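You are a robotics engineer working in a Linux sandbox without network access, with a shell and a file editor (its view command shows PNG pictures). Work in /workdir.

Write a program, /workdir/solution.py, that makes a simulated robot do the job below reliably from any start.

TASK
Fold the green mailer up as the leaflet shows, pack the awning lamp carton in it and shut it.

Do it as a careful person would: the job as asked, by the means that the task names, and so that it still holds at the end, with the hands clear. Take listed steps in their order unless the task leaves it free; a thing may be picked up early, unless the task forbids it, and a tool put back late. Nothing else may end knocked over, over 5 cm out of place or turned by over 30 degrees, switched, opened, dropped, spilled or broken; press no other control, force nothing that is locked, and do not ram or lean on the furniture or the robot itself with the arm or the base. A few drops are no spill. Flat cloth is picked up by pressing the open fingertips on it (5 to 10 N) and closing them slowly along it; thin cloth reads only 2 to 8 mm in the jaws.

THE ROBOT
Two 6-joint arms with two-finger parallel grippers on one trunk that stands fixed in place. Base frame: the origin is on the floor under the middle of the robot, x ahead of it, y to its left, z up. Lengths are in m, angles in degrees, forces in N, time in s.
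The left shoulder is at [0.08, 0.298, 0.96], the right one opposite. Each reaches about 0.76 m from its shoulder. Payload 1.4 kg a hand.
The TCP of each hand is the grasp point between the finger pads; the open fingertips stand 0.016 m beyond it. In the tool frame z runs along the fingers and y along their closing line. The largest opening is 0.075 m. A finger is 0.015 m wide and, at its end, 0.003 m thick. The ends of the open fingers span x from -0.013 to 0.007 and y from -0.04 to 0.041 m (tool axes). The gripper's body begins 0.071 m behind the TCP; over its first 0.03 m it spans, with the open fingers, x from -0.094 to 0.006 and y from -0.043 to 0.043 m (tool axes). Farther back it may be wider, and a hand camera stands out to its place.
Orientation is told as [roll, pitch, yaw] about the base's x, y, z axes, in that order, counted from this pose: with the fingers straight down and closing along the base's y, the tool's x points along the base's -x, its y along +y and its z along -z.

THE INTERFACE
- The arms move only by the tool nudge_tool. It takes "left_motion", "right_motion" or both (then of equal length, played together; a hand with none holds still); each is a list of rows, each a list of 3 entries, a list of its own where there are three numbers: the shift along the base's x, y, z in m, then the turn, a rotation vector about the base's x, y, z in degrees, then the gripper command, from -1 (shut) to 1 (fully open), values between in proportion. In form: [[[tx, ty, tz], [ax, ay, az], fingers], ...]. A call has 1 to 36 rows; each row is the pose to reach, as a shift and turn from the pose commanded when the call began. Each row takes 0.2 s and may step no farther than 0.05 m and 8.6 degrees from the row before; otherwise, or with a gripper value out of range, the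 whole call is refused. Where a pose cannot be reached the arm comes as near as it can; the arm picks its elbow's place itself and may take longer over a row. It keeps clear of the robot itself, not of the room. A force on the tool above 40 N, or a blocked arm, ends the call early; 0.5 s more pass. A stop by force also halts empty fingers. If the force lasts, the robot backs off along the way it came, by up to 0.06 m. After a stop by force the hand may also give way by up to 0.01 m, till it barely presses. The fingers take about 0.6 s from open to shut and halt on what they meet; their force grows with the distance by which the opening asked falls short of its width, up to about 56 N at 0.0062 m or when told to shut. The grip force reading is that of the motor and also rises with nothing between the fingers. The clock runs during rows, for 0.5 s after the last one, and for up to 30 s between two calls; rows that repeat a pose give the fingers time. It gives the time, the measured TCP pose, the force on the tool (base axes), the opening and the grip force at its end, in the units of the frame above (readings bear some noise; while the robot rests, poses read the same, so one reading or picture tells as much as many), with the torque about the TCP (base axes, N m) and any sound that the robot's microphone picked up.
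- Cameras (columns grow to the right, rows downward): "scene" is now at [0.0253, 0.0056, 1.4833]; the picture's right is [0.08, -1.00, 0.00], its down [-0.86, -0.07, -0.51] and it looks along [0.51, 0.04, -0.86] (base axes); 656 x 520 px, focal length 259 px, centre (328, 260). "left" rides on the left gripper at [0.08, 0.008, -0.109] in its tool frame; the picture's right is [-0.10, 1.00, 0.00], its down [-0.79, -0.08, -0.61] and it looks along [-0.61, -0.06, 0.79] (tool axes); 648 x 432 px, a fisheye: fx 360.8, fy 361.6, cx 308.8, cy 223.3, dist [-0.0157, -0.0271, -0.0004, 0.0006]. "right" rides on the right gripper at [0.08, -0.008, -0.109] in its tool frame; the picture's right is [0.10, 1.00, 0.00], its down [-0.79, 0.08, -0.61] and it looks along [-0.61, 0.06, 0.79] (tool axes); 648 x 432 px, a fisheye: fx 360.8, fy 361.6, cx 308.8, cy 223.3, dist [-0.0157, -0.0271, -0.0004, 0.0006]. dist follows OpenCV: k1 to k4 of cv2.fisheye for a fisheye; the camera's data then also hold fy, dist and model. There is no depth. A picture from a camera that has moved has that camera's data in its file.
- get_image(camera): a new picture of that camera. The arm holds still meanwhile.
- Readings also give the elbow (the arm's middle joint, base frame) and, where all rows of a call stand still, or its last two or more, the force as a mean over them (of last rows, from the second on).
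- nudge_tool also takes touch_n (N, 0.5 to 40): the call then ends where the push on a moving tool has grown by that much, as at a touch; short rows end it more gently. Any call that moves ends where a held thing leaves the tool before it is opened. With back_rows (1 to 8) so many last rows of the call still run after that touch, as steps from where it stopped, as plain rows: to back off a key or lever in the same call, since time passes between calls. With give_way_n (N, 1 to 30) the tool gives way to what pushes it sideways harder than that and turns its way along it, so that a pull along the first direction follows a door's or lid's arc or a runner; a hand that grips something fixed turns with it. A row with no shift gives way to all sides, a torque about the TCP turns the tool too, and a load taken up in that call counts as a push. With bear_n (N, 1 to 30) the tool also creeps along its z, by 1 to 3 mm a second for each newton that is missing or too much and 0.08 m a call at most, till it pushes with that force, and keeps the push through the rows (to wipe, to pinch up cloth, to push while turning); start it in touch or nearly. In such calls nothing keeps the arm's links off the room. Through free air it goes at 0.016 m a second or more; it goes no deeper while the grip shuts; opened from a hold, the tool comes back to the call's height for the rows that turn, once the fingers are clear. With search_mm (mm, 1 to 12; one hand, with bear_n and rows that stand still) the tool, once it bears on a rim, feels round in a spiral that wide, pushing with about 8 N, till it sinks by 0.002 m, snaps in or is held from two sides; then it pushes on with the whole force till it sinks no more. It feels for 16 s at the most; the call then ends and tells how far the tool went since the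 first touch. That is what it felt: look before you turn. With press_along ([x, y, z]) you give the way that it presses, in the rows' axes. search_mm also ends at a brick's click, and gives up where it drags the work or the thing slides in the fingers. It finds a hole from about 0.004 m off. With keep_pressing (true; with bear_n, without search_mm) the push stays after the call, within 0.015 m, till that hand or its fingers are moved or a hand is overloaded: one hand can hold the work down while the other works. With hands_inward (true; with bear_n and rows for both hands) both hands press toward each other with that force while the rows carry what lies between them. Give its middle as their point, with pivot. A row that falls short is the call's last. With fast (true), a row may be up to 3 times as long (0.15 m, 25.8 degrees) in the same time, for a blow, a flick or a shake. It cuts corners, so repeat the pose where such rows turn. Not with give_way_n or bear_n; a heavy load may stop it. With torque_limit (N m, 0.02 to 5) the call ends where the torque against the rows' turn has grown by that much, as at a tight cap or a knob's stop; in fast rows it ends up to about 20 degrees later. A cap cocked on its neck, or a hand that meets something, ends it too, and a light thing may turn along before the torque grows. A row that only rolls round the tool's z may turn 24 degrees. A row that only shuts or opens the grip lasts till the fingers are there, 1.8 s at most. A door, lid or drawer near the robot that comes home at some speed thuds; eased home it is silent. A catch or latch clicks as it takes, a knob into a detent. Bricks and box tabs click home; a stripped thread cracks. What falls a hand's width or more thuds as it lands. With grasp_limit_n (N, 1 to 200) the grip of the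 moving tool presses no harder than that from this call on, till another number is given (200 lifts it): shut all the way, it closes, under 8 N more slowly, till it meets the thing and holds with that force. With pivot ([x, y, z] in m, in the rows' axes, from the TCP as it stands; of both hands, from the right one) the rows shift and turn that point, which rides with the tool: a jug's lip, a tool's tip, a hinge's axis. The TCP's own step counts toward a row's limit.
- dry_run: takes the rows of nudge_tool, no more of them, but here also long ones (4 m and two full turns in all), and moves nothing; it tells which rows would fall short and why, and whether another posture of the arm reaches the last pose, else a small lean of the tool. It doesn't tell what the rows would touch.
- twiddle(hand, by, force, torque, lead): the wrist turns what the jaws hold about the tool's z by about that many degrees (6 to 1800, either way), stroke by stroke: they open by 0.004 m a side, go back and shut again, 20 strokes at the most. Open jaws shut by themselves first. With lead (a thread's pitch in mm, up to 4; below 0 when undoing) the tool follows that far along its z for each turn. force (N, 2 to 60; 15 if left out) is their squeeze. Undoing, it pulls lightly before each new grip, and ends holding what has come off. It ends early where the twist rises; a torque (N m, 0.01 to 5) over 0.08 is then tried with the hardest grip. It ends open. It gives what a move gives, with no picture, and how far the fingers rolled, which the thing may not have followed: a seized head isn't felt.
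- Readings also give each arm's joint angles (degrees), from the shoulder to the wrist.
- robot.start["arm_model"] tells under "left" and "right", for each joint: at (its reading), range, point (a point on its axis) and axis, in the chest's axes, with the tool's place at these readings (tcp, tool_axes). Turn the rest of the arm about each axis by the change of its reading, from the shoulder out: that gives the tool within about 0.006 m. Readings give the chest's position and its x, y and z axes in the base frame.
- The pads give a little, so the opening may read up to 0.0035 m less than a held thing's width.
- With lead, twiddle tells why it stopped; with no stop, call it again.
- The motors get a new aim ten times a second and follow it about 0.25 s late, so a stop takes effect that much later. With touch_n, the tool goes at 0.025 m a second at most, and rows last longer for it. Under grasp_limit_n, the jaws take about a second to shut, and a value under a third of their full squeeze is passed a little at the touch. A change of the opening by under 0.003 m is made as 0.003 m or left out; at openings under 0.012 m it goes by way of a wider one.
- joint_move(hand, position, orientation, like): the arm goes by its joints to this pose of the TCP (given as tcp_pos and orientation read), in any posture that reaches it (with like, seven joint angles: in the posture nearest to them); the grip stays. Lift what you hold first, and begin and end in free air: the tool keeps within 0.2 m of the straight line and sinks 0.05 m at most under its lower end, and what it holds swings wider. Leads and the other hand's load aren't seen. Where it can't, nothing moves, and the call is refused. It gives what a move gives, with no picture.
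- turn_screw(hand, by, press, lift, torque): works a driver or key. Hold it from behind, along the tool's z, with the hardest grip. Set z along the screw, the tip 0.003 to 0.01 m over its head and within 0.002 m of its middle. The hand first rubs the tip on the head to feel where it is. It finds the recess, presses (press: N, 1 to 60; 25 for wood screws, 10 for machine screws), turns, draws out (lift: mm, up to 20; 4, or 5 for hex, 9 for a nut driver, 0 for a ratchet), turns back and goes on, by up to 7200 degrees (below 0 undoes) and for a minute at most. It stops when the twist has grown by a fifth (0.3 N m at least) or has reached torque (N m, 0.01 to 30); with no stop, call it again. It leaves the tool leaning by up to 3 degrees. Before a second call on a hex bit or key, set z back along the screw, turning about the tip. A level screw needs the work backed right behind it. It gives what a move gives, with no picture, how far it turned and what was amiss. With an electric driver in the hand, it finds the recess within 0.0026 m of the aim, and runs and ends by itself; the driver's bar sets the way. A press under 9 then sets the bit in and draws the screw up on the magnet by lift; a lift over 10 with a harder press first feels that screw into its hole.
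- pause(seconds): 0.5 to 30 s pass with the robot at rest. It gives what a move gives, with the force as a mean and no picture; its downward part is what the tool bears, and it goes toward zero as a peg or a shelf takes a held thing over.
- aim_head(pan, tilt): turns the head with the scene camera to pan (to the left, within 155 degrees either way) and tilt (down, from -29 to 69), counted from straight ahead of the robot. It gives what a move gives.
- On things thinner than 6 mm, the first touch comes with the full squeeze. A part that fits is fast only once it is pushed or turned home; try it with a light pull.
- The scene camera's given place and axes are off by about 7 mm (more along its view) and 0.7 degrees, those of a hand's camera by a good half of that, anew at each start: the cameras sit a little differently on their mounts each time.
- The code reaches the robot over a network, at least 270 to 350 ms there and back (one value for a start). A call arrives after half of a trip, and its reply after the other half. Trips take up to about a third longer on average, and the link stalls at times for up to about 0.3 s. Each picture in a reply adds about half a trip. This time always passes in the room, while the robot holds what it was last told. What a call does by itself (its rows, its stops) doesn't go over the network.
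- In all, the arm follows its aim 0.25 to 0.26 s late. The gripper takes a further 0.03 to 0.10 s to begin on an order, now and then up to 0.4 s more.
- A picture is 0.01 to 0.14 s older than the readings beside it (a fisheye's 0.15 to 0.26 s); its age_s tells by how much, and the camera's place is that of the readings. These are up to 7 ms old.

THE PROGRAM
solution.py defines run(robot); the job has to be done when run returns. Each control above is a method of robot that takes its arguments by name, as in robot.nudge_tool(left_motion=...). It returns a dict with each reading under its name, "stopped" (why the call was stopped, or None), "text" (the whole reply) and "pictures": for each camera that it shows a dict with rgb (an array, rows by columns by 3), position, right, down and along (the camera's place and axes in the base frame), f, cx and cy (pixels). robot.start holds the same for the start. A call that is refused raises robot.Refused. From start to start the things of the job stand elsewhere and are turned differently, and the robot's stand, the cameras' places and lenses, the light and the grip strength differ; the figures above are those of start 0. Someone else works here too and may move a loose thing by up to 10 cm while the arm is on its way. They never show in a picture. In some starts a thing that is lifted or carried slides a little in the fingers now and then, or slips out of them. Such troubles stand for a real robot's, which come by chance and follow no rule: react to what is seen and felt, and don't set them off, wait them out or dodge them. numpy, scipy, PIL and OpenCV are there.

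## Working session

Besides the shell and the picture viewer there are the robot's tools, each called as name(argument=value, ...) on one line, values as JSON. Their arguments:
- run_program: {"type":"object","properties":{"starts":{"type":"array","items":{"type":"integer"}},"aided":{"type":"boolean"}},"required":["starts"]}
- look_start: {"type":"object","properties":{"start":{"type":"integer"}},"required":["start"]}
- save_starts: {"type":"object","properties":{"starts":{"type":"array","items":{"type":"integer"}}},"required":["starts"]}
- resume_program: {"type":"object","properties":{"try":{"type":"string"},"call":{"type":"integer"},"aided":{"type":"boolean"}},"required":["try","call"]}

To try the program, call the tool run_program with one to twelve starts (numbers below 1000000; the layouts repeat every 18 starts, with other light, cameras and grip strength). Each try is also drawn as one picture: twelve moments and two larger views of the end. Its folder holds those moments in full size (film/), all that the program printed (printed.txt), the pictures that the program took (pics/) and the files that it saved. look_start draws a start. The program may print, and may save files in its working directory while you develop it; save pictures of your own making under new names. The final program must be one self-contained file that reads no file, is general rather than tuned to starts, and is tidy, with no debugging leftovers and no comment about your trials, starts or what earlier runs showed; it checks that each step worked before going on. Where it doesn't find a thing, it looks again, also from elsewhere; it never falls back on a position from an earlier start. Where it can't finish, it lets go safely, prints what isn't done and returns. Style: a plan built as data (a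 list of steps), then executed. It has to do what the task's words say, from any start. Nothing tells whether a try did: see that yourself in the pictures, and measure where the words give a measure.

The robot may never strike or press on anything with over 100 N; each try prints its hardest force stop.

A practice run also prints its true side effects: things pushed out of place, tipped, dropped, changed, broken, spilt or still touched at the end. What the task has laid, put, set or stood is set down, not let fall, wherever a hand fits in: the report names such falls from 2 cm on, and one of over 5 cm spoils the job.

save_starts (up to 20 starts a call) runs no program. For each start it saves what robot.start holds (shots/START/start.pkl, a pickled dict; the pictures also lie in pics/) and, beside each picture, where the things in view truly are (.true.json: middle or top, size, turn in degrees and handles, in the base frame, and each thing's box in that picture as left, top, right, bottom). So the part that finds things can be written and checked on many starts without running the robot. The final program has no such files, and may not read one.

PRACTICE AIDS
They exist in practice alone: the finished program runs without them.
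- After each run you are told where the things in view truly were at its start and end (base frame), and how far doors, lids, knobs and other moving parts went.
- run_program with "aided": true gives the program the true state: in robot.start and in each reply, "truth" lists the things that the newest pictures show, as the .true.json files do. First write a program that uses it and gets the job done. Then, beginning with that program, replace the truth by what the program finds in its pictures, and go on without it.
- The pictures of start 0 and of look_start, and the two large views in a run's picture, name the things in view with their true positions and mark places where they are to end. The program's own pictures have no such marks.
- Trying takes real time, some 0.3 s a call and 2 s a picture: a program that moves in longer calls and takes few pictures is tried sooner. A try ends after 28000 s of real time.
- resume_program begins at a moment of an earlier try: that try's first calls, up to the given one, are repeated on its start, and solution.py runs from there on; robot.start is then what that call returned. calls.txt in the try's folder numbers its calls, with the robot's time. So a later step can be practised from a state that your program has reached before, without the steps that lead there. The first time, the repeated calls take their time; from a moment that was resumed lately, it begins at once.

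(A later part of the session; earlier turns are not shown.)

```bash
cd /workdir; wc -l src/*.py; cat src/lid.py
```

```text
   183 src/belief.py
    38 src/body.py
    43 src/cam.py
   143 src/carton.py
   379 src/folds.py
   214 src/hands.py
     1 src/head.py
    99 src/job.py
   134 src/kin.py
   170 src/lid.py
   136 src/model.py
   212 src/motion.py
    48 src/mount.py
   205 src/plan.py
   162 src/route.py
   174 src/sight.py
    36 src/table.py
  2377 total


def fold_flap(job, arm, to=118):
    """Pinches the tuck flap by its corner and turns it over, while the lid leans back."""
    start = job.angle

    def angles(t, option):
        return {**start, "flap": start["flap"] + t * (to - start["flap"]), "lid": start["lid"] + t * (option[0] - start["lid"])}

    def at(t, option, loaded=True):
        now, slant = angles(t, option), np.radians(option[1])
        placed, pointing = fold(now), -np.cos(slant) * AWAY - np.sin(slant) * arm.out
        tip = apply(placed["flap"], 0.066 * arm.out + vec(0, 0.292, CARD / 2))
        flap, lid = (loaded * spring(name, now[name], start[name]) for name in ("flap", "lid"))
        push = placed["lid"][:3, 2] * (lid - flap) / (FLAP_V - LID_V)
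        return way(tip, placed["flap"][:3, :3] @ aim(pointing, option[2] * np.cross(pointing, UP)), 0, push=push,
                   twist=flap * RIGHT + np.cross((crease("flap", now)[0] - tip) * (0, 1, 1), push))

    options = [(lid, slant, camera) for lid in (-15, -22, -30) for slant in (70, 55, 80) for camera in (-1, 1)]
    option = first_with_room(job, arm, options, lambda o: [
        (along(at(0, o), -0.07).but(opening=0.036), {}), *[(at(t, o), angles(t, o)) for t in (1, 0.5, 0)]], 0.018)
    pinch(job, arm, lambda: at(0, option, False), "lid", "flap")
    start = dict(job.angle)
    job.bend({"flap": rest_after(to) - 5, "lid": min(start["lid"], option[0] / 2)}, 6)
    job.go(arm, *[at(t, option) for t in steps(0, 1, 0.05)], step=0.015)
    trace('folded', option)
    job.go(arm, *[at(t, option, False) for t in steps(1, (rest_after(to) - start["flap"]) / (to - start["flap"]), 0.06)], step=0.015)
    unpinch(job, arm)


FINGER_END = np.array([(x, y, 0) for x in (-0.0076, 0.006) for y in (0, 0.0025)])


def fold_wing(job, arm, back=0):
    """One finger turns a wing from behind, and the lid yields a little; then the other gets behind the lid, and they squeeze the two together.
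    They may bend the lid back by an angle meanwhile, to leave the box wider open."""
    name, start = arm.side + " wing", job.angle

    def angles(angle):
        lid = [start["lid"], *np.clip(start["lid"], 1, 3) + vec(7, 14, 12, 4, 0) * (1 + 0.25 * (job.attempt % 3))]
        return {**start, name: angle, "lid": np.interp(angle, (min(start[name], 20), min(start[name], 20) + 5, 30, 60, 85, 105), lid)}

    def at(angle, option, loaded=True):
        lean, camera, turned = option
        placed = fold(angles(angle))
        a, behind_lid = np.radians(turned * np.interp(angle, (120, 165), (1, 0))), -placed["lid"][:3, 2]
        down = -placed["lid"][:3, 1]
        level = np.cos(a) * arm.out + np.sin(a) * behind_lid
        R = aim(np.cos(np.radians(lean)) * down - np.sin(np.radians(lean)) * level, camera * down)
        lever = np.interp(angle, (60, 90, 140), (0.042, 0.038, 0.034))
        touch = apply(placed[name], (WING_U + lever) * arm.out + np.interp(angle, (60, 120), (0.197, 0.205)) * AWAY)
        normal = placed[name][:3, 2]
        across = R[:, 1] * np.sign(R[:, 1] @ behind_lid)
        tip = touch - normal * max(0, (FINGER_END * (1, np.sign(R[:, 1] @ -across), 1) @ R.T @ normal).max())
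        to_lid = apply(inverse(placed["lid"]), tip)[2] / (across @ behind_lid)
        opening = np.clip(to_lid + np.interp(angle, (85, 100, 120), (0.03, 0.008, 0)), 0.008, OPEN) if angle > 85 else OPEN
        push = loaded * spring(name, angle, start[name]) / lever * normal
        return way(tip, R, opening, -behind_lid, push=push - (angle > 100) * (push @ behind_lid) * behind_lid)

    options = [(lean, camera, turned) for turned in (15, 8, 0) for lean in (80, 70, 60, 50, 40) for camera in (1, -1)]
    option = first_with_room(job, arm, options, lambda o: [
        (at(start[name], o).but(shift=0.03 * arm.out + 0.012 * AWAY), {}), *[(at(a, o), angles(a)) for a in (170, 130, 90, 45)]])
    arrive(job, arm, at(start[name], option, False).but(shift=0.012 * AWAY + 0.04 * arm.out), name)
    start = dict(job.angle)
    job.bend({name: start[name] + 30}, 25)
    job.go(arm, at(start[name], option, False).but(shift=0.012 * AWAY), *[at(a, option) for a in steps(start[name], 100, 6)], step=0.012, grip=25)
    trace('turned', option)
    job.go(arm, *[at(a, option) for a in steps(100, 165, 6)], *[at(170, option, False).but(opening=0)] * 3, step=0.012)
    trace('squeezed')
    expect(0.0036 < arm.opening < 0.016, f"the {name} has slipped")
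    job.fix({name: 102})

    def leant(w, angle, force=0):
        return w.but(push=force * AWAY).carried(about(*crease("lid", start), -angle))

    squeezed, opened = at(170, option, False).but(opening=0), [at(a, option, False) for a in steps(170, 85, 12)]
    job.bend({"lid": angles(170)["lid"] - 0.45 * back}, 3)
    job.go(arm, *[leant(squeezed, t * back, t * back / 15) for t in (0.3, 0.6, 1)], step=0.015)
    job.pause(10)
    job.go(arm, *[leant(w, 0.45 * back) for w in (squeezed, *opened, opened[-1].but(shift=0.03 * arm.out))], step=0.015, grip=200)


def close_lid(job, arm, entered=72):
    """One finger presses on the tuck flap and so lowers the lid, while the second keeps it from springing up. The other hand
    backs the box up, and the flap is turned in behind the front wall. At last the lid is pressed home."""
    start, helper, half = job.angle, job.other(arm), np.clip(job.angle["lid"] + 2, 45, 60)
    turned = half + 7

    def angles(slope):
        rest = start["flap"]
        return {**start, "lid": slope, "flap": np.interp(slope, (min(start["lid"], 14), 15, half, turned), (rest, rest + 8, rest + 12, 116))}

    def axes(lean, option):
        return aim(about(vec(0, 0, 0), RIGHT, lean)[:3, :3] @ -UP - np.tan(np.radians(option[2])) * arm.out, arm.out)

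    def at(slope, option, loaded=True):
        now = angles(slope)
        placed = fold(now)
        R = axes(np.clip(slope + now["flap"] / 2 - 90, np.interp(slope, (10, 45), (option[1], 5)), 30), option)
        front = apply(placed["flap"], option[0] * arm.out + (FLAP_V + 0.034) * AWAY)
        span = (0.002 + apply(inverse(placed["lid"]), front)[2]) / abs(R[:, 1] @ placed["lid"][:3, 2])
        levers = [np.cross(RIGHT, front - crease(name, now)[0]) for name in ("lid", "flap")]
        push = np.linalg.solve([*levers, RIGHT], [spring(name, now[name], start[name]) for name in ("lid", "flap")] + [0])
        return way(front, R, span if slope >= half else at(half, option).opening, -AWAY, push=loaded * push, pace=0.008)

    def pressing(slope, force):
        M = fold(angles(slope))["lid"]
        R, opening = axes(np.interp(slope, (entered, 85), (28, 10)), option), np.interp(slope, (entered + 4, 82), (0.06, OPEN))
        return way(apply(M, option[0] * arm.out + (FLAP_V - 0.022) * AWAY), R, opening, AWAY, push=force * M[:3, 2], pace=GENTLE)

    def backing(option, posture):
        tip = apply(fold(start)["back"], option[0] * arm.out + posture[2] * helper.out + vec(0, HALF_V + 0.05, -0.006))
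        return way(tip, leaning(np.sin(np.radians(posture[0])) * helper.out - np.cos(np.radians(posture[0])) * AWAY, posture[1], helper.out), 0)

    def rooms_of(both):
        yield room(job, helper, backing(*both).but(push=-6 * AWAY), partner=at(turned, both[0]).but(shift=0.012 * AWAY)) - 0.004
        yield from (room(job, helper, backing(*both).but(shift=h * (UP + 0.5 * AWAY)), fold(angles(half)), partner=at(half, both[0])) for h in (0, 0.05))
        yield from (room(job, arm, at(a, both[0]), fold(angles(a))) for a in (start["lid"], entered, turned, 30))

    option, posture = best_of([((u, lean, slant), (bearing, slope, aside)) for aside in (0.005, 0.014) for u in (-0.02, -0.035) for lean, slant in ((14, 18), (22, 18), (14, 28), (22, 28))
                               for bearing in (120, 110, 130) for slope in (45, 55)], rooms_of)
    arrive(job, arm, at(start["lid"], option, False).but(shift=0.03 * UP, pace=FAST), "lid", "flap")
    start, stop = dict(job.angle), backing(option, posture)
    job.bend({"lid": half, "flap": start["flap"] + 25}, 10)
    job.go(arm, at(start["lid"], option, False).but(shift=0.008 * UP), *[at(a, option) for a in steps(start["lid"], half, 3)], grip=200)
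    trace('lowered', option, posture)
    arrive(job, helper, stop.but(shift=0.05 * UP + 0.025 * AWAY))
    job.bend({"lid": 88, "flap": 90}, 4)
    job.go(helper, stop.but(shift=0.012 * AWAY), stop, step=0.008)
    trace('backs')

    def backed(*ways):
        paths = {arm: ways, helper: [stop.but(push=-max(0, w.push[1] + 0.1 * (w.push[2] - 1.2)) * AWAY) for w in ways]}
        expect(job.move({a: [w.carried(job.box) for w in path] for a, path in paths.items()}), "the lid was stopped")

    backed(*[at(a, option) for a in steps(half, turned, 0.5)])
    trace('turned')
    backed(*[at(a, option) for a in steps(turned, entered, 1)])
    trace('entered')
    inside = at(entered, option)
    corner = apply(fold(angles(entered))["flap"], (FLAP_V + 0.034) * AWAY)
    backed(inside.carried(about(corner, RIGHT, -9)).but(push=inside.push - 2.5 * UP, pace=0.002))
    trace('tipped')
    backed(*[pressing(entered + 4, 3)] * 2)
    job.go(arm, *[pressing(a, 4) for a in steps(entered + 4, 90, 2)], pressing(90, 8))
    trace('shut')
    job.go(helper, stop.but(shift=0.012 * AWAY), stop.but(shift=0.06 * UP + 0.025 * AWAY))
    job.put(MAILER_AT, job.box @ pose(p=-0.012 * AWAY), 0.01)
    leave_lid(job, arm, pressing(90, 0))


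def press_lid(job, arm):
    """Presses a lid home that has its flap in."""
    options = [holding(job, arm, WALL * UP - 0.04 * AWAY, (side, lean, side), 9) for lean in (15, 25) for side in (70, 45, 90)]
    home = first_with_room(job, arm, options, lambda w: [(slack(w).but(shift=h * UP), {}) for h in (0.025, 0.08)])
    arrive(job, arm, slack(home).but(shift=0.08 * UP))
    bear_down(job, arm, home.but(shift=0.005 * UP))
    leave_lid(job, arm, home)


def leave_lid(job, arm, home):
    """Gives the creases time to set if the hand has got as low as it should; then looks whether the lid stays down."""
    job.lid_home = job.measured(arm)[2, 3] < home.T[2, 3] + 0.003
    trace('home', job.lid_home, round(job.measured(arm)[2, 3] - home.T[2, 3], 4))
    job.pause(30 if job.lid_home else 2)
    let_go(job, arm)
    for hand in (job.other(arm), arm):
        stand_by(job, hand)
    job.belief.question(("lid", "flap"), 80)
    job.look(*job.arms.values())
```

```bash
cd /workdir; for s in runs/046_start*; do echo $s; awk '/STAGE 10/,/STAGE 12/' $s/log.txt | grep -E "turned|squeezed|slipped|holds" | cut -c1-150; done
```

```text
runs/046_start180
  holds [336] 733s @373,190,-64 r[36,-2,2]w0 
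  turned (70, -1, 0) [340] 747s @373,190,-64 l[-67,57,136]w51 r[36,-2,2]w0 back=91 LW=102
  squeezed [341] 750s @373,190,-64 l[-41,71,137]w7 r[37,-2,2]w0 LW=172
  turned (80, 1, 8) [380] 834s @358,158,-107 l[-47,-46,35]w2 r[104,68,133]w51 RW=95
  squeezed [381] 838s @362,161,-105 l[-46,-46,35]w2 r[92,76,135]w5 lid=-2 RW=172
runs/046_start181
  holds [338] 725s @392,-166,-114 l[-6,-11,4]w0 
  turned (70, -1, 0) [342] 739s @392,-166,-114 l[-7,-10,4]w0 r[101,42,136]w55 RW=98 back=91
  squeezed [343] 743s @394,-166,-113 l[-7,-11,4]w0 r[82,59,139]w6 RW=172
  turned (80, 1, 8) [380] 823s @372,-136,-71 l[-88,46,133]w47 r[54,-74,37]w3 lid=-3 LW=93
  squeezed [381] 827s @376,-141,-73 l[-75,58,135]w5 r[52,-74,37]w3 lid=-0 LW=172
runs/046_start183
  holds [349] 731s @386,162,-65 r[12,-3,1]w0 
  turned (70, -1, 8) [353] 744s @386,162,-65 l[-96,45,132]w47 r[12,-2,3]w0 back=91 LW=102
  squeezed [354] 748s @386,162,-65 l[-74,62,135]w7 r[12,-2,3]w0 LW=172
  turned (80, 1, 8) [390] 827s @364,136,-110 l[-57,-69,35]w3 r[86,53,132]w47 lid=-2 RW=93
  squeezed [391] 830s @367,138,-109 l[-56,-70,35]w3 r[68,62,135]w5 RW=172
runs/046_start185
  holds [386] 845s @387,170,-64 r[19,-7,1]w0 
  turned (70, -1, 0) [390] 859s @387,170,-64 l[-86,48,136]w55 r[19,-7,1]w0 LW=100 lid=0
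  squeezed [391] 863s @387,170,-64 l[-60,64,140]w6 r[20,-7,1]w0 LW=172
  turned (80, 1, 8) [428] 945s @366,144,-107 l[-50,-63,38]w3 r[98,53,133]w47 lid=-3 RW=95
  squeezed [429] 949s @367,145,-107 l[-50,-63,38]w3 r[76,64,137]w6 lid=-0 RW=172
runs/046_start186
  holds [350] 726s @386,160,-66 r[4,0,4]w0 
  turned (70, -1, 0) [354] 740s @386,160,-66 l[-108,47,135]w48 r[4,-1,4]w0 LW=101 back=91 flap=0
  squeezed [355] 743s @388,159,-68 l[-91,61,139]w6 r[4,0,4]w0 LW=172
  turned (80, 1, 8) [392] 821s @369,126,-111 l[-61,-75,37]w2 r[76,49,134]w47 lid=-3 RW=96
  squeezed [393] 824s @371,128,-110 l[-60,-75,37]w2 r[57,57,137]w6 lid=-0 RW=172
runs/046_start187
  holds [335] 716s @394,165,-67 r[9,-7,1]w0 
  turned (70, -1, 0) [339] 730s @394,165,-67 l[-100,44,136]w47 r[9,-7,1]w0 back=91 LW=102
  squeezed [340] 734s @397,165,-68 l[-81,57,140]w6 r[10,-8,1]w0 LW=172
  turned (80, 1, 8) [377] 815s @372,134,-109 l[-53,-73,36]w2 r[87,47,133]w47 lid=-3 RW=96
  squeezed [378] 819s @374,136,-108 l[-52,-72,36]w2 r[69,55,135]w6 lid=-0 RW=172
runs/046_start188
  holds [365] 793s @374,180,-63 r[35,-4,-1]w0 front=89
  turned (70, -1, 0) [369] 807s @374,180,-63 l[-76,46,130]w47 r[36,-3,0]w0 LW=18
  squeezed [370] 812s @376,179,-64 l[-56,65,136]w3 r[37,-2,0]w0 LW=5
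fold_wing: the left wing has slipped
  turned (70, -1, 0) [377] 825s @377,179,-64 l[-76,45,127]w51 r[36,-3,0]w0 LW=18
  squeezed [378] 829s @379,177,-65 l[-57,62,134]w3 r[36,-3,0]w0 LW=5
fold_wing: the left wing has slipped
  turned (70, -1, 0) [385] 842s @379,177,-65 l[-77,43,128]w47 r[36,-3,0]w0 LW=18
  squeezed [386] 846s @380,176,-65 l[-55,64,134]w3 r[36,-3,0]w0 LW=2
fold_wing: the left wing has slipped
  holds [424] 910s @391,185,-63 r[36,-7,-2]w0 
  turned (70, -1, 0) [428] 922s @391,185,-63 l[-76,44,127]w48 r[35,-6,-1]w0 LW=16
  squeezed [429] 926s @392,184,-63 l[-54,64,133]w3 r[36,-6,-1]w0 LW=4
fold_wing: the left wing has slipped
  turned (70, -1, 0) [436] 940s @392,183,-63 l[-75,44,126]w51 r[36,-5,-1]w0 LW=16
  squeezed [437] 944s @393,182,-64 l[-56,63,131]w3 r[36,-5,-1]w0 LW=4
fold_wing: the left wing has slipped
  turned (70, -1, 0) [444] 957s @393,182,-64 l[-75,42,127]w55 r[36,-5,-1]w0 LW=16
  squeezed [445] 961s @395,181,-64 l[-55,63,131]w3 r[35,-6,-1]w0 LW=1 flap=-1
fold_wing: the left wing has slipped
runs/046_start189
  holds [333] 710s @395,171,-66 r[6,-19,2]w0 
  turned (70, -1, 0) [337] 724s @395,171,-66 l[-98,39,136]w51 r[6,-19,2]w0 LW=99
  squeezed [338] 727s @395,171,-67 l[-74,51,139]w6 r[6,-19,3]w0 LW=172
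  turned (80, 1, 8) [378] 809s @382,140,-109 l[-49,-77,36]w2 r[95,43,132]w50 lid=-4 RW=94
  squeezed [379] 812s @384,142,-108 l[-49,-77,36]w2 r[76,52,136]w6 lid=-1 RW=172
runs/046_start190
  holds [353] 721s @385,168,-65 r[15,-3,5]w0 
  turned (70, -1, 0) [357] 734s @385,168,-65 l[-91,49,136]w47 r[15,-3,5]w0 back=91 LW=102
  squeezed [358] 738s @388,167,-67 l[-74,65,140]w6 r[15,-3,5]w0 LW=172
  turned (80, 1, 8) [395] 815s @363,137,-110 l[-53,-66,37]w2 r[90,56,135]w51 RW=94
  squeezed [396] 819s @366,139,-108 l[-54,-66,37]w2 r[74,63,136]w6 lid=-1 RW=172
runs/046_start192
  holds [353] 743s @372,171,-66 r[21,8,3]w0 
  turned (70, -1, 0) [357] 758s @372,171,-66 l[-88,60,136]w47 r[21,8,3]w0 LW=104 lid=-1
  squeezed [358] 761s @372,171,-66 l[-64,73,137]w6 r[21,8,3]w0 LW=172
  turned (80, 1, 8) [394] 839s @358,138,-108 l[-56,-55,37]w2 r[87,63,134]w47 lid=-4 RW=96
  squeezed [395] 843s @360,139,-107 l[-57,-55,38]w3 r[68,73,136]w6 lid=-0 RW=172
runs/046_start195
  holds [344] 729s @400,167,-64 r[3,-19,0]w0 
  turned (70, -1, 0) [348] 743s @400,167,-64 l[-102,38,136]w46 r[3,-19,0]w0 back=91 LW=102
  squeezed [349] 747s @404,166,-66 l[-85,49,138]w6 r[3,-20,0]w0 LW=172
  turned (80, 1, 8) [386] 827s @383,136,-109 l[-48,-81,37]w2 r[92,39,131]w47 lid=-4 RW=96
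  squeezed [387] 831s @386,141,-107 l[-48,-81,37]w2 r[79,48,134]w5 lid=-1 RW=172
runs/046_start197
  holds [349] 765s @384,172,-68 r[13,-2,2]w0 
  turned (70, -1, 0) [353] 780s @384,172,-68 l[-95,51,137]w47 r[13,-2,2]w0 back=91 LW=102
  squeezed [354] 784s @384,172,-68 l[-70,64,139]w6 r[13,-2,2]w0 LW=172
  turned (80, 1, 8) [394] 867s @366,137,-110 l[-59,-65,36]w2 r[86,57,133]w51 lid=-3 RW=96
  squeezed [395] 872s @369,139,-109 l[-59,-65,36]w2 r[67,66,136]w6 RW=172
```

```bash
cd /workdir; cat /tmp/w/ts.py; cat /tmp/w/lib.py; cat /tmp/w/rows.py; sed -n 360,375p runs/046_start188/calls.txt | cut -c1-250; ls runs/046_start188/pics | tail -40 | tr '\n' ' '
```

```text
import sys,pickle,numpy as np
# usage: ts.py RUN a b names... : truth angles per call
L=pickle.load(open(f'/workdir/runs/{sys.argv[1]}/log.pkl','rb'))['log']; a,b=map(int,sys.argv[2:4])
N={'front':'front wall','back':'back wall','lid':'lid','flap':'tuck flap'}
for s in('left','right'): N.update({s[0].upper()+k:s+' '+v for k,v in dict(FE='front ear',BE='back ear',O='outer wall',T='wall top',I='inner wall',W='lid wing').items()})
for e in L:
    if a<=e['call']<=b:
        t={x['name'][13:]:x for x in e['r'].get('truth') or []}
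        if e['name']=='get_image' and e['kw']['camera']!='scene': continue
        print(e['call'],e['name'][:5],''.join(k[0] for k in e['kw'] if 'motion' in k),' '.join(f"{n}={t[N[n]]['now']:.1f}" for n in sys.argv[4:] if N[n] in t), (lambda m: f"tilt {m['tilt']} z{m['centre'][2]*1e3-741:.0f}" if m else '')(t.get('')), *[f"{s[0]}F{np.round(e['r'][s+'_wrist_force']).astype(int).tolist()}" for s in('left','right') if s+'_wrist_force' in e['r']])
import sys,os,pickle,numpy as np
os.chdir('/tmp/w')
src=open('/tmp/p.py').read().split('# ---- development wrapper')[0]; exec(src); trace=lambda *a:None
np.set_printoptions(precision=1,suppress=True,linewidth=170)
NAMES={'front wall':'front','back wall':'back','lid':'lid','tuck flap':'flap'}
for _s in SIDES: NAMES.update({_s+' front ear':_s+' front ear',_s+' back ear':_s+' back ear',_s+' outer wall':_s+' outer',_s+' wall top':_s+' top',_s+' inner wall':_s+' inner',_s+' lid wing':_s+' wing'})
class Run:
    def __init__(s,name):
        s.P=pickle.load(open(f'/workdir/runs/{name}/log.pkl','rb')); s.log={e['call']:e for e in s.P['log']}; s.text=open(f'/workdir/runs/{name}/log.txt').read()
    def truth(s,call):
        ang={};box=carton=None
        for c in range(1,call+1):
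            for t in s.log[c]['r'].get('truth') or []:
                n=t['name'][13:]
                if t['name']=='green mailer': box=pose(rz(np.radians(t['yaw'])),[*t['centre'][:2],0.74])
                elif n in NAMES: ang[NAMES[n]]=t['now']
                elif 'carton' in t['name']: carton=pose(rz(np.radians(t['yaw'])),t['centre'])
        return box,ang,carton
    def look(s,call): return [l for l in s.P['looks'] if l['call']<=call][-1]
    def belief(s,call):
        b=Belief(); vars(b).update(pickle.loads(s.look(call)['after'])['belief']); return b
    def hand(s,call,side):
        "measured hand pose in the true box frame, gauge removed by the last look"
        c=call
        while side+'_opening' not in s.log[c]['r']: c-=1
        l=s.look(call); b=s.belief(call); G=l['box']@inverse(b.mailer())
        q=solve(side,read_pose(s.log[c]['r'],side))[0]+b.offset(side)
        return inverse(s.truth(call)[0])@G@forward(side,q),s.log[c]['r'][side+'_opening']
    def calls(s,pat): return [int(x) for x in re.findall(pat+r'.*?\[(\d+)\] \d+s',s.text)]
exec(open('/tmp/w/lib.py').read())
import sys
R=Run(sys.argv[1]); c=int(sys.argv[2]); s=sys.argv[3]
e=R.log[c]; print(e['r']['stopped']); p=[k for k in range(c-1,0,-1) if R.log[k]['name']=='nudge_tool'][0]
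print('before',np.degrees(solve(s,read_pose(R.log[p]['r'],s))[0]).round(1),'after',np.degrees(solve(s,read_pose(e['r'],s))[0]).round(1),e['r'][s+'_wrist_force'])
w=R.log[p]['want'][s][0]; C=forward(s,w)
for k,(t,a,g) in enumerate(e['kw'][s+'_motion'][:14]):
    T=pose(turn(np.radians(a))@C[:3,:3],C[:3,3]+t); print(k+1,np.degrees(solve(s,T)[0]).round(1),(T[:3,3]*1e3).round(),round(g,2))
360 785.4 s nudge_tool
361 785.8 s get_image
362 786.4 s get_image
363 790.4 s nudge_tool
364 791.9 s nudge_tool
365 792.9 s nudge_tool
366 799.8 s nudge_tool
367 800.2 s get_image
368 800.8 s get_image
369 807.1 s nudge_tool
370 811.5 s nudge_tool
371 814.0 s nudge_tool
372 814.4 s get_image
373 815.0 s get_image
374 818.0 s nudge_tool
375 818.4 s get_image
432_scene.json 432_scene.png 433_right.json 433_right.png 435_scene.json 435_scene.png 436_right.json 436_right.png 440_scene.json 440_scene.png 441_right.json 441_right.png 445_scene.json 445_scene.png 446_right.json 446_right.png 451_scene.json 451_scene.png 452_left.json 452_left.png 456_scene.json 456_scene.png 457_left.json 457_left.png 459_scene.json 459_scene.png 460_left.json 460_left.png 464_scene.json 464_scene.png 465_left.json 465_left.png 467_scene.json 467_scene.png 468_left.json 468_left.png 472_scene.json 472_scene.png 473_left.json 473_left.png 
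```

```bash
cd /workdir; cat src/route.py src/job.py src/hands.py
```

```text
def postures_of(job, arm, w):
    """The joint angles that an arm truly has at a way, and those that it is told."""
    q = solve(arm.side, job.box @ w.T)[0]
    return q, q - arm.offset + arm.strain(q, w.carried(job.box))


def room(job, arm, w, placed=None, whole=False, partner=None):
    """How much room an arm has at a way: to its joints' limits, the robot's body, the other arm and the things."""
    other, turning = job.other(arm), solve(arm.side, job.box @ w.T)[1]
    q, told = postures_of(job, arm, w)
    centres, as_told = balls(arm.side, q, w.opening), balls(arm.side, told, w.opening)
    theirs = postures_of(job, other, partner) if partner else (other.joints + other.offset, other.aim)
    radius = BALL_RADIUS - (0 if whole else WORKING)
    found = [0.15 * min(turning, (told - JOINT_LOW).min(), (JOINT_HIGH - told).min(), 1.35 - abs(q[4])),
             0.05 * (min(q[2], told[2]) + np.pi / 2 - FOREARM_BEND - 0.25),
             body_clearance(arm.side, as_told), (centres[:, 2] - radius - TABLE).min(),
             *[arm_clearance(a, balls(other.side, b, (partner or other).opening)) for a, b in zip((centres, as_told), theirs)]]
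    if job.table:
        found.append((job.table.from_leaflet(centres) - BALL_RADIUS).min())
    if job.belief.carton_on_table:
        found.append((box_clearance(job.carton, CARTON_SIZE, centres) - radius).min() + 0.008)
    if placed:
        found.append((MAILER.clearance(placed, apply(inverse(job.box), centres)) - radius).min())
    if placed and arm.load is not None:
        found.append(min(MAILER.clearance(placed, apply(w.T, arm.load)).min(), apply(w.T, arm.load)[:, 2].min()))
    return min(found)


def best_of(options, rooms_of, need=0.012):
    """The first option that leaves room enough everywhere, else the one that leaves most."""
    best, most = None, -np.inf
    for option in options:
        least = np.inf
        for free in rooms_of(option):
            least = min(least, free)
            if least <= most:
                break
        if least > most:
            best, most = option, least
        if most >= need:
            break
    if most < 0.003 < need: trace('option', len(options), round(most, 3))
    return best


def first_with_room(job, arm, options, make, need=0.012):
    """`make` gives an option's ways, each with the crease angles that have changed by then."""
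    return best_of(options, lambda o: (room(job, arm, w, fold({**job.angle, **angles})) for w, angles in make(o)), need)


def by_joints(job, arm, a, b):
    """Ways from one way to another with the tool's place going straight and the wrist's joints turning evenly."""
    qa, qb = (solve(arm.side, job.box @ w.T)[0] for w in (a, b))
    count = int(max(gap(a.T, b.T)[0] / 0.045, np.abs(qb - qa).max() / 0.135)) + 1
    return [Way(pose(job.box[:3, :3].T @ forward(arm.side, qa + t * (qb - qa))[:3, :3], a.toward(b, t).T[:3, 3]),
                a.toward(b, t).opening) for t in np.arange(1, count + 1) / count]


def way_round(job, arm, here, goal):
    """The ways of the shortest of some detours that keeps an arm clear of everything, and how much room they have to spare.
    If none does, the best is bent about at random."""
    placed, chance = fold(job.angle), np.random.default_rng(0)
    ends = [(w.T, room(job, arm, w, placed, True)) for w in (here, goal)]
    if ends[1][1] < -0.005: trace('travel spare', 'goal', round(ends[1][1], 3))
    expect(ends[1][1] > -0.025, f"the {arm.side} hand has no room at its goal")

    def lifted(w, height, shift):
        return w.but(shift=UP * max(0, height - w.T[2, 3]) + shift)

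    def ways_of(via):
        return [w for a, b in zip([here, *via], [*via, goal]) for w in by_joints(job, arm, a, b)]

    def spares_of(via):
        for w in ways_of(via):
            need = min(np.interp(gap(w.T, T)[0], (0, 0.04, 0.15), (min(free, 0.027) - 0.002, np.clip(free + 0.004, 0.006, 0.025), 0.025))
                       for T, free in ends)
            yield room(job, arm, w, placed, True) - need

    shifts = [vec(0, 0, 0), -0.05 * AWAY, 0.07 * arm.out - 0.03 * AWAY, 0.04 * AWAY]
    detours = [[lifted(here, h, a), lifted(goal, h, b)] for h in (0.08, 0.12, 0.16, 0.2, 0.25) for a in shifts for b in shifts]
    detours.sort(key=lambda via: sum(gap(a.T, b.T)[0] for a, b in zip([here, *via], [*via, goal])))
    direct, corner = ways_of([]), (goal.T - here.T)[:3, 3] * (0.5, -0.5, 0)
    for shift in (corner, -corner, *sorted(chance.normal(0, 0.09, (100, 3)), key=np.linalg.norm)):
        detours.append([lifted(here, 0.08, 0), lifted(direct[len(direct) // 2], 0.1, vec(*shift[:2], abs(shift[2]))), lifted(goal, 0.08, 0)])
    for spread in np.linspace(0.04, 0.015, 12):
        via = best_of(detours, spares_of, -0.001)
        spare = min(spares_of(via))
        if spare > -0.003:
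            break
        detours = [via, *[[w.but(shift=chance.normal(0, spread, 3) * chance.integers(2)) for w in via] for _ in range(25)]]
    if spare < -0.003: trace('travel spare', round(spare, 3), [round(float(f), 3) for _, f in ends])
    return ways_of(via), spare


def travel(job, arm, goal):
    """Takes the hand through free air; slowly where it is tight, or with a load."""
    if arm.holding:
        let_go(job, arm)
    if goal.opening < arm.opening - 0.01 and arm.load is None:
        job.go(arm, slack(job.now(arm)).but(opening=goal.opening), grip=200)
    ways, spare = way_round(job, arm, slack(job.now(arm)), goal)
    expect(spare > (-0.028 if arm.load is None else -0.012), f"the {arm.side} hand has no way there")
    job.go(arm, *ways, step=FAST if spare > -0.003 and arm.load is None else 0.025)
    astray = np.abs(arm.joints - arm.want).max() > np.radians(7)
    if astray or arm.adrift:
        arm.catch_up(arm.lead * JOINT_FRICTION)
        arm.adrift = False
    if astray:
        trace('astray')
        job.go(arm, *by_joints(job, arm, job.now(arm), goal))


def arrive(job, arm, goal, *creases):
    """Travels to where a piece of work begins, and looks at it from there, above all at some creases."""
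    travel(job, arm, goal)
    job.belief.question(creases)
    expect(job.look(arm), "something has been moved")


def park(job, arm):
    R = leaning(vec(-1, 0, 0), 0, vec(-1, 0, 0))
    travel(job, arm, way(vec(0.23, -0.52 * MIRROR[arm.side], 0.94), R, OPEN).carried(inverse(job.box)))


def let_go(job, arm):
    """Lifts a hand that has pressed the mailer down."""
    arm.holding, here = None, job.now(arm)
    free = slack(here)
    tops = [free.but(shift=h * UP + d * (arm.out - AWAY)) for h in (0.12, 0.09, 0.06) for d in (0, 0.02)]
    job.go(arm, here.but(push=0.5 * here.push), free, free.but(shift=0.03 * UP), first_with_room(job, arm, tops, lambda w: [(w, {})]))


def unpinch(job, arm):
    arm.holding, held = None, job.now(arm)
    here = slack(held).but(T=job.measured(arm))
    loose = here.but(opening=0.03)
    job.go(arm, held.toward(here, 0.5), here.but(push=-UP), loose, loose, along(loose, -0.06).but(shift=0.02 * UP), grip=200)
    trace('let go')


def stand_by(job, arm):
    """Takes a hand aside, out of the other's way."""
    places = [way(u * arm.out + v * AWAY + 0.15 * UP, leaning(arm.out - AWAY, lean, k * arm.out - AWAY), OPEN)
              for u in (0.24, 0.32) for lean, k in ((25, 0.3), (10, 0.3), (25, 1.5)) for v in (-0.04, 0, 0.04, 0.08, 0.14, -0.1)]
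    travel(job, arm, first_with_room(job, arm, places, lambda w: [(w, {})], 0.025))


def withdraw(job, arm):
    """Lets go of whatever a hand may have, and draws it back along its fingers."""
    arm.holding = None
    here = slack(job.now(arm)).but(T=job.measured(arm))
    loose = here.but(opening=min(OPEN, arm.opening + 0.016))
    backs = [along(loose, -d).but(shift=h * UP) for d, h in ((0.05, 0.02), (0.03, 0.04), (0.01, 0.05), (0, 0))]
    job.tries(arm, here, loose, loose, first_with_room(job, arm, backs, lambda w: [(w, {})], 0.004), step=0.015, grip=200)


def give(job, arm, w, direction):
    """How far the soft joints let the tool yield for each newton from a direction."""
    J = jacobian(arm.side, solve(arm.side, job.box @ w.T)[0])[:3]
    return np.linalg.norm((J / JOINT_STIFFNESS) @ J.T @ job.box[:3, :3] @ direction)


class Failed(Exception):
    """A step has not done what it should."""


def expect(holds, otherwise):
    if not holds:
        raise Failed(otherwise)


class Job(Rig):
    """The robot with what it believes: the poses of the mailer (`box`) and the carton, and the creases' angles.
    Ways are given in the mailer's frame."""

    def __init__(self, robot):
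        super().__init__(robot)
        self.mounts = {side: fit_mount(View(robot.start["pictures"][side]), side, arm.opening) for side, arm in self.arms.items()}
        self.belief, self.angle, self.table, self.places, self.attempt = Belief(), {}, None, [], 0
        self.lid_home = False
        self.put(MAILER_AT, place_at(0.35, 0, -90))

    def recall(self):
        self.box, self.carton = self.belief.mailer(), self.belief.carton()
        self.angle.update(self.belief.angles())
        for arm in self.arms.values():
            arm.offset = self.belief.offset(arm.side)

    def put(self, at, T, spread=0.01):
        self.belief.put(at, T, spread)
        self.recall()

    def bend(self, angles, spread, surely=False):
        for name, angle in angles.items():
            self.belief.bend(name, angle, spread, surely)
        self.recall()

    def fix(self, angles):
        for name, angle in angles.items():
            self.belief.fix(name, angle)
        self.recall()

    def view(self, side=None):
        """A new picture from a hand, or from the head."""
        picture = self.note(self.robot.get_image(camera=side or "scene"))["pictures"][side or "scene"]
        if side:
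            self.belief.repose(side, self.arms[side].joints)
        view = View(picture, side, self.arms[side].joints, self.mounts[side]) if side else View(picture)
        self.belief.set_camera(view)
        return view

    def look(self, *arms):
        """Brings the belief up to date with the head's camera and some hands'; tells whether the things near them are where they were."""
        views = [self.view(), *(self.view(arm.side) for arm in arms)]
        canvases, held = list(map(Canvas, views)), any(arm.holding for arm in self.arms.values())
        mailer = [] if held else self.find_again(views[0], MAILER, fold(self.angle), self.box, 30e-4)
        carton = [T for view in views if self.belief.carton_on_table for T in self.find_carton(view)]
        for T in carton[-1:]:
            self.put(CARTON_AT, T)
        self.belief.loosen()
        guesses = [self.belief]
        for T in mailer:
            guesses.append(copy.deepcopy(self.belief))
            guesses[-1].put(MAILER_AT, T)
        self.belief = max(guesses, key=lambda belief: belief.fit(canvases))
        self.recall()
        return self.belief is guesses[0] and not any(gap(T, arm.measured())[0] < 0.25 for T in carton for arm in arms)

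    def find_carton(self, view):
        """Where else the carton may be: anywhere if the table is seen bare at its place, else only near that."""
        place = shadow(view.T[:3, 3], CARTON, carried(self.carton, CARTON_FACES))
        gone = np.sum(place * table_map(view, view.colours.wood)) > 0.55 * place.sum()
        if view.side and not (gone and gap(view.T, self.carton)[0] < 0.26):
            return []
        return self.find_again(view, CARTON, CARTON_FACES, self.carton, 6e-4, grown(place, 2 if gone else 0.13))

    def find_again(self, view, shape, faces, T, least, within=1):
        """Where else a thing may be, if more than some area of its colour shows where it is not believed to be."""
        evidence = self.table.evidence(view, shape) * within
        showing = ndimage.binary_opening(evidence > 0.7, np.ones((2, 2)))

        def stray(T):
            return np.sum(showing * (1 - grown(shadow(view.T[:3, 3], shape, carried(T, faces)), 0.012))) * CELL ** 2

        found = search(view, evidence, shape, faces, T, 90)[0] if stray(T) > least else T
        return [found] if stray(found) < stray(T) - 0.7 * least and not close_to(found, T, 0.018, 8) else []

    def now(self, arm):
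        return arm.wanted().carried(inverse(self.box))

    def measured(self, arm):
        return inverse(self.box) @ arm.measured()

    def tries(self, arm, *ways, step=FAST, grip=None):
        """Takes a hand through some ways; tells whether it got through."""
        return self.move({arm: [w.but(pace=min(w.pace, step)).carried(self.box) for w in ways]}, grip)

    def go(self, arm, *ways, **how):
        expect(self.tries(arm, *ways, **how), f"the {arm.side} hand was stopped")


def holding(job, arm, spot, posture, force, against=(0, 0, 0)):
    """Shut fingers that press on the floor, no harder than the joints bear.
    A posture is the wrist's bearing (from the robot's side outward), its lean, and the camera's bearing."""
    toward, camera = (np.sin(a) * arm.out - np.cos(a) * AWAY for a in np.radians((posture[0], posture[2])))
    w = way(spot + 0.004 * UP, leaning(toward, posture[1], camera), 0, push=vec(*against) - UP)
    strain = arm.strain(solve(arm.side, job.box @ w.T)[0], w.carried(job.box))
    return w.but(push=w.push * min(force, 0.15 / np.abs(strain).max()))


def bear_down(job, arm, w, pace=0.025):
    """Lands and presses; the height at which the hand has come to rest tells how far to command it."""
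    job.go(arm, slack(w).but(shift=0.016 * UP, pace=pace), slack(w).but(pace=GENTLE),
           *[w.but(push=f * w.push * UP) for f in (0.05, 0.15, 0.3, 0.45, 0.6)])
    for shares in ((0.7, 0.8, 0.9), (1,)):
        w = w.but(shift=(job.measured(arm) - w.T)[:3, 3] * UP)
        job.go(arm, *[w.but(push=f * w.push) for f in shares])
    arm.keep_holding()
    trace('holds')


def hold_down(job, arm, options, later):
    """Presses the floor down in the first of some ways that keeps clear of where the panels get to later."""
    w = first_with_room(job, arm, options, lambda w: [(w, later), (w, {}), (slack(w).but(shift=0.08 * UP), {})])
    arrive(job, arm, slack(w).but(shift=0.075 * UP))
    bear_down(job, arm, w)


def hold_blank(job, arm, u, v):
    postures = [(side, lean, side) for lean in (25, 35, 45) for side in (90, 70, 50, 30)]
    hold_down(job, arm, [holding(job, arm, u * arm.out + v * AWAY, posture, 14) for posture in postures], {})


def hold_box(job, arm, later):
    postures = [(side, lean, side + camera) for lean in (28, 22) for side in (25, 50, 70) for camera in (-30, 0, 30)]
    hold_down(job, arm, [holding(job, arm, 0.015 * arm.out + v * AWAY, p, 16) for v in (-0.018, -0.01, -0.002) for p in postures], later)


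def slip_under(under, aside):
    """Ways by which shut fingers come down beside a raised edge and slide under it along the table."""
    low = under.but(shift=-0.002 * UP)
    return [under.but(shift=0.018 * aside + 0.015 * UP, pace=STEADY), low.but(shift=0.015 * aside, pace=GENTLE),
            low.but(shift=0.015 * aside, push=-1.5 * UP), low.but(push=-UP - aside, pace=0.005)]


def pinch(job, arm, grasp, *creases, low=False):
    """Takes a panel between the jaws, where `grasp` tells; one that lies low is scooped up."""
    opening = 0.056 if low else 0.036
    around = grasp().but(opening=opening)
    aside = unit(-around.T[:3, 2] * (1, 1, 0)) if low else -around.T[:3, 2]
    arrive(job, arm, around.but(shift=0.03 * aside + 0.04 * UP if low else 0.07 * aside), *creases)
    around = grasp().but(opening=opening)
    if low:
        lowest = around.T[2, 3] + TIP * around.T[2, 2] - 0.03 * abs(around.T[2, 1]) - 0.007 * abs(around.T[2, 0])
        around = around.but(shift=(0.002 - lowest) * UP)
        job.go(arm, *slip_under(around, aside))
    else:
        job.go(arm, along(around, -0.04), around, step=0.02)
    job.go(arm, *[around.but(opening=0)] * 3, grip=200)
    trace('pinched')
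    expect(0.0005 < arm.opening < 0.015, "the jaws have missed the card")


def shift_to(job, arm, goal):
    """Draws the mailer to a place by what the hand has pinched."""
    for _ in range(3):
        if close_to(job.box, goal, 0.008, 2):
            break
        got_there = job.tries(arm, job.now(arm).carried(inverse(job.box) @ goal), step=0.02)
        job.put(MAILER_AT, goal if got_there else job.box, 0.012)
        expect(got_there and arm.opening > 0.0005, "the mailer has slipped from the jaws")
        job.look(arm)
        trace('dragged')


# Where a flat panel is started: a point on its crease, the way to its end, and its length.
STARTS = {**{f"{side} inner": (s * INNER_U * RIGHT, s * RIGHT, 0.061) for side, s in MIRROR.items()},
          **{f"{side} back ear": (vec(s * EAR_U, 0.093, 0), s * RIGHT, 0.0624) for side, s in MIRROR.items()}}


def pry(job, arm, name):
    """Starts a flat panel: one finger holds its root down, the other lifts its end by friction."""
    root, out, length = STARTS[name]
    level = 3.0

    def at(z, lean, push=(0, 0, 0), opening=OPEN, inward=0.0, option=None):
        a = np.radians(slant if option is None else option)
        inner_tip = root + (length + 0.006 - OPEN + inward) * out + (z + 0.006 * np.sin(a)) * UP
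        return way(inner_tip, leaning(out, lean, -AWAY) @ ry(-a), opening, -out, push=push)

    def tilted(leans, inward):
        return [at(CARD + 0.0025 * np.sin(np.radians(max(0, -a))), a, press, length, inward).but(opening=0) for a in leans]

    tilt, slant = first_with_room(job, arm, [(tilt, slant) for tilt in (38, 33) for slant in range(0, 41, 4)], lambda o: [
        (at(z, lean, -f * UP, option=o[1]), {}) for z, lean, f in ((0.06, level, 0), (0, level, 0), (0, level, 11), (0, -o[0], 11), (0.04, -o[0], 0))])
    arrive(job, arm, at(0.05, level), name)
    job.go(arm, at(0.022, level), step=0.02)
    expect(job.look(arm), "something has been moved")
    job.bend({name: 13}, 7)
    force = min(11, *(0.054 / give(job, arm, at(0, a), UP) for a in (level, -tilt)))
    press, grip = -force * UP, round(0.42 * force, 1)
    for _ in range(2):
        if job.tries(arm, at(0.009, level), *[at(CARD, level, t * press) for t in (0, 0.2, 0.45, 0.7, 1, 1)], step=0.0035):
            break
    trace('landed')
    if job.attempt % 2:
        caught = job.tries(arm, *tilted([*np.arange(level, -2, -0.4), -2.8, -4], 0.003), grip=grip)
    else:
        job.go(arm, *[at(CARD, a, press, length - 0.003, 0.003) for a in (1.2, 1.2, 0.6, 0.6)], grip=200)
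        caught = job.tries(arm, *tilted([0, -1.5, -4], 0.005), grip=grip)
    trace('caught', round(force, 1), tilt, slant)
    if caught and arm.opening > 0.6 * length:
        job.tries(arm, *tilted(np.linspace(-4, -tilt, 11), 0.004), grip=grip)
    trace('tilted')
    here = job.now(arm).but(opening=OPEN)
    here = here.but(shift=(OPEN - arm.opening + 0.004) / 2 * np.sign(here.T[:3, 1] @ out) * here.T[:3, 1])
    job.go(arm, here.but(push=0.5 * here.push * UP), *[slack(here).but(shift=h * UP) for h in (0.005, 0.04)], at(0.07, -10), grip=200)


def drag(job, arm, name, goal):
    """Scoops a started panel up and draws the blank to a place by it."""
    root, out, length = STARTS[name]
    before = job.angle[name]

    def at(angle, slant):
        M = fold({**job.angle, name: angle})[name]
        return way(apply(M, root + (length - 0.024) * out + CARD / 2 * UP), M[:3, :3] @ aim(-out, -AWAY) @ ry(-np.radians(slant)), 0.056)

    expect(before > 5, f"the {name} lies flat")
    angle, slant = first_with_room(job, arm, [(angle, slant) for slant in range(0, 41, 5) for angle in (45, 52, 60)], lambda o: [
        (at(*o).but(shift=d * (out + 1.3 * UP)).carried(M), {}) for d in (0, 0.03) for M in (np.eye(4), inverse(job.box) @ goal)])
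    pinch(job, arm, lambda: at(angle, slant), name, low=True)
    job.bend({name: angle - 5}, 10)
    shift_to(job, arm, goal)
    job.bend({name: max(before, rest_after(angle - 3))}, 7)
    loose = slack(job.now(arm)).but(T=job.measured(arm), opening=0.05)
    job.go(arm, loose, loose.but(shift=0.025 * out + 0.015 * UP), loose.but(shift=0.03 * out + 0.04 * UP))


def pinch_front(job, arm, angle):
    """Pinches the front wall and turns it to an angle."""

    def at(option, angle, opening=0.0):
        u, slant, camera = option[0], np.radians(option[1]), option[2] * arm.out
        M = fold({"front": angle})["front"]
        R = M[:3, :3] @ aim(np.cos(slant) * AWAY - np.sin(slant) * arm.out, camera)
        return way(apply(M, u * arm.out + vec(0, 0.023 - LID_V, CARD / 2)), R, opening)

    def rooms_of(o):
        yield from (room(job, arm, along(at(o, job.angle["front"], 0.036), d), fold(job.angle)) for d in (0, -0.07))
        yield room(job, arm, at(o, angle).but(push=-5 * UP))

    option = best_of([(u, slant, camera) for slant in (32, 24, 40, 16) for u in (0.05, 0.035) for camera in (-1, 1)], rooms_of)
    pinch(job, arm, lambda: at(option, job.angle["front"]), "front")
    return at(option, angle)


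def hold_front(job, arm):
    """Holds the front wall a little short of upright, and presses it on the table."""
    held = pinch_front(job, arm, 80)
    job.go(arm, *[held.but(push=-f * UP) for f in (0, 2, 4, 5)])
    arm.keep_holding()
    job.bend({"front": 81}, 1)
    trace('holds')


def release_front(job, arm):
    job.bend({"front": 83}, 4)
    unpinch(job, arm)


def set_front(job, arm, to=88.5):
    """Turns the held front wall all but upright, so that its ears lie low, and lets it go."""
    before, turned = apply(job.measured(arm), TIP * UP), 0
    for _ in range(3):
        held, across = job.now(arm), job.measured(arm)[:3, 1]
        short = np.clip(to - np.degrees(np.arctan2(across[1], across[2])) % 180, -20, 20)
        if abs(short) > 1:
            job.go(arm, *[held.carried(about(*crease("front"), a)) for a in steps(0, short, 4)], step=0.01)
            turned += short
            trace('upright', round(short, 1), round((apply(job.measured(arm), TIP * UP) - before)[1] * 1e3, 1))
    followed = np.degrees((apply(job.measured(arm), TIP * UP) - before)[1] / before[2])
    expect(followed > turned - 4.5, "the front wall is blocked")
    job.bend({"front": to}, 1)
    unpinch(job, arm)


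def take_wall(job, arm):
    """Pinches a doubled side wall."""
    R = leaning(arm.out, 0, -AWAY) @ ry(-np.radians(20))
    pinch(job, arm, lambda: way(0.104 * arm.out + vec(0, -0.012, 0.03), R, 0))


def move_box(job, arm, goal, press):
    """Draws the finished box to a place by the wall that the hand has, or else by its front wall, and holds it down there."""
    if not gripping(arm):
        job.go(arm, pinch_front(job, arm, 90))
    arm.holding = None
    job.go(arm, job.now(arm).but(push=-2 * UP))
    shift_to(job, arm, goal)
    job.go(arm, *[job.now(arm).but(push=-f * UP) for f in steps(2, press, 2)])
    arm.keep_holding()


def fetch_box(job, arm, goal):
    """Brings back a box that has been pushed away."""
    move_box(job, arm, goal, 3)
    unpinch(job, arm)
    stand_by(job, arm)


def gripping(arm):
    return arm.asked == 0 and arm.opening > 0.0005
```

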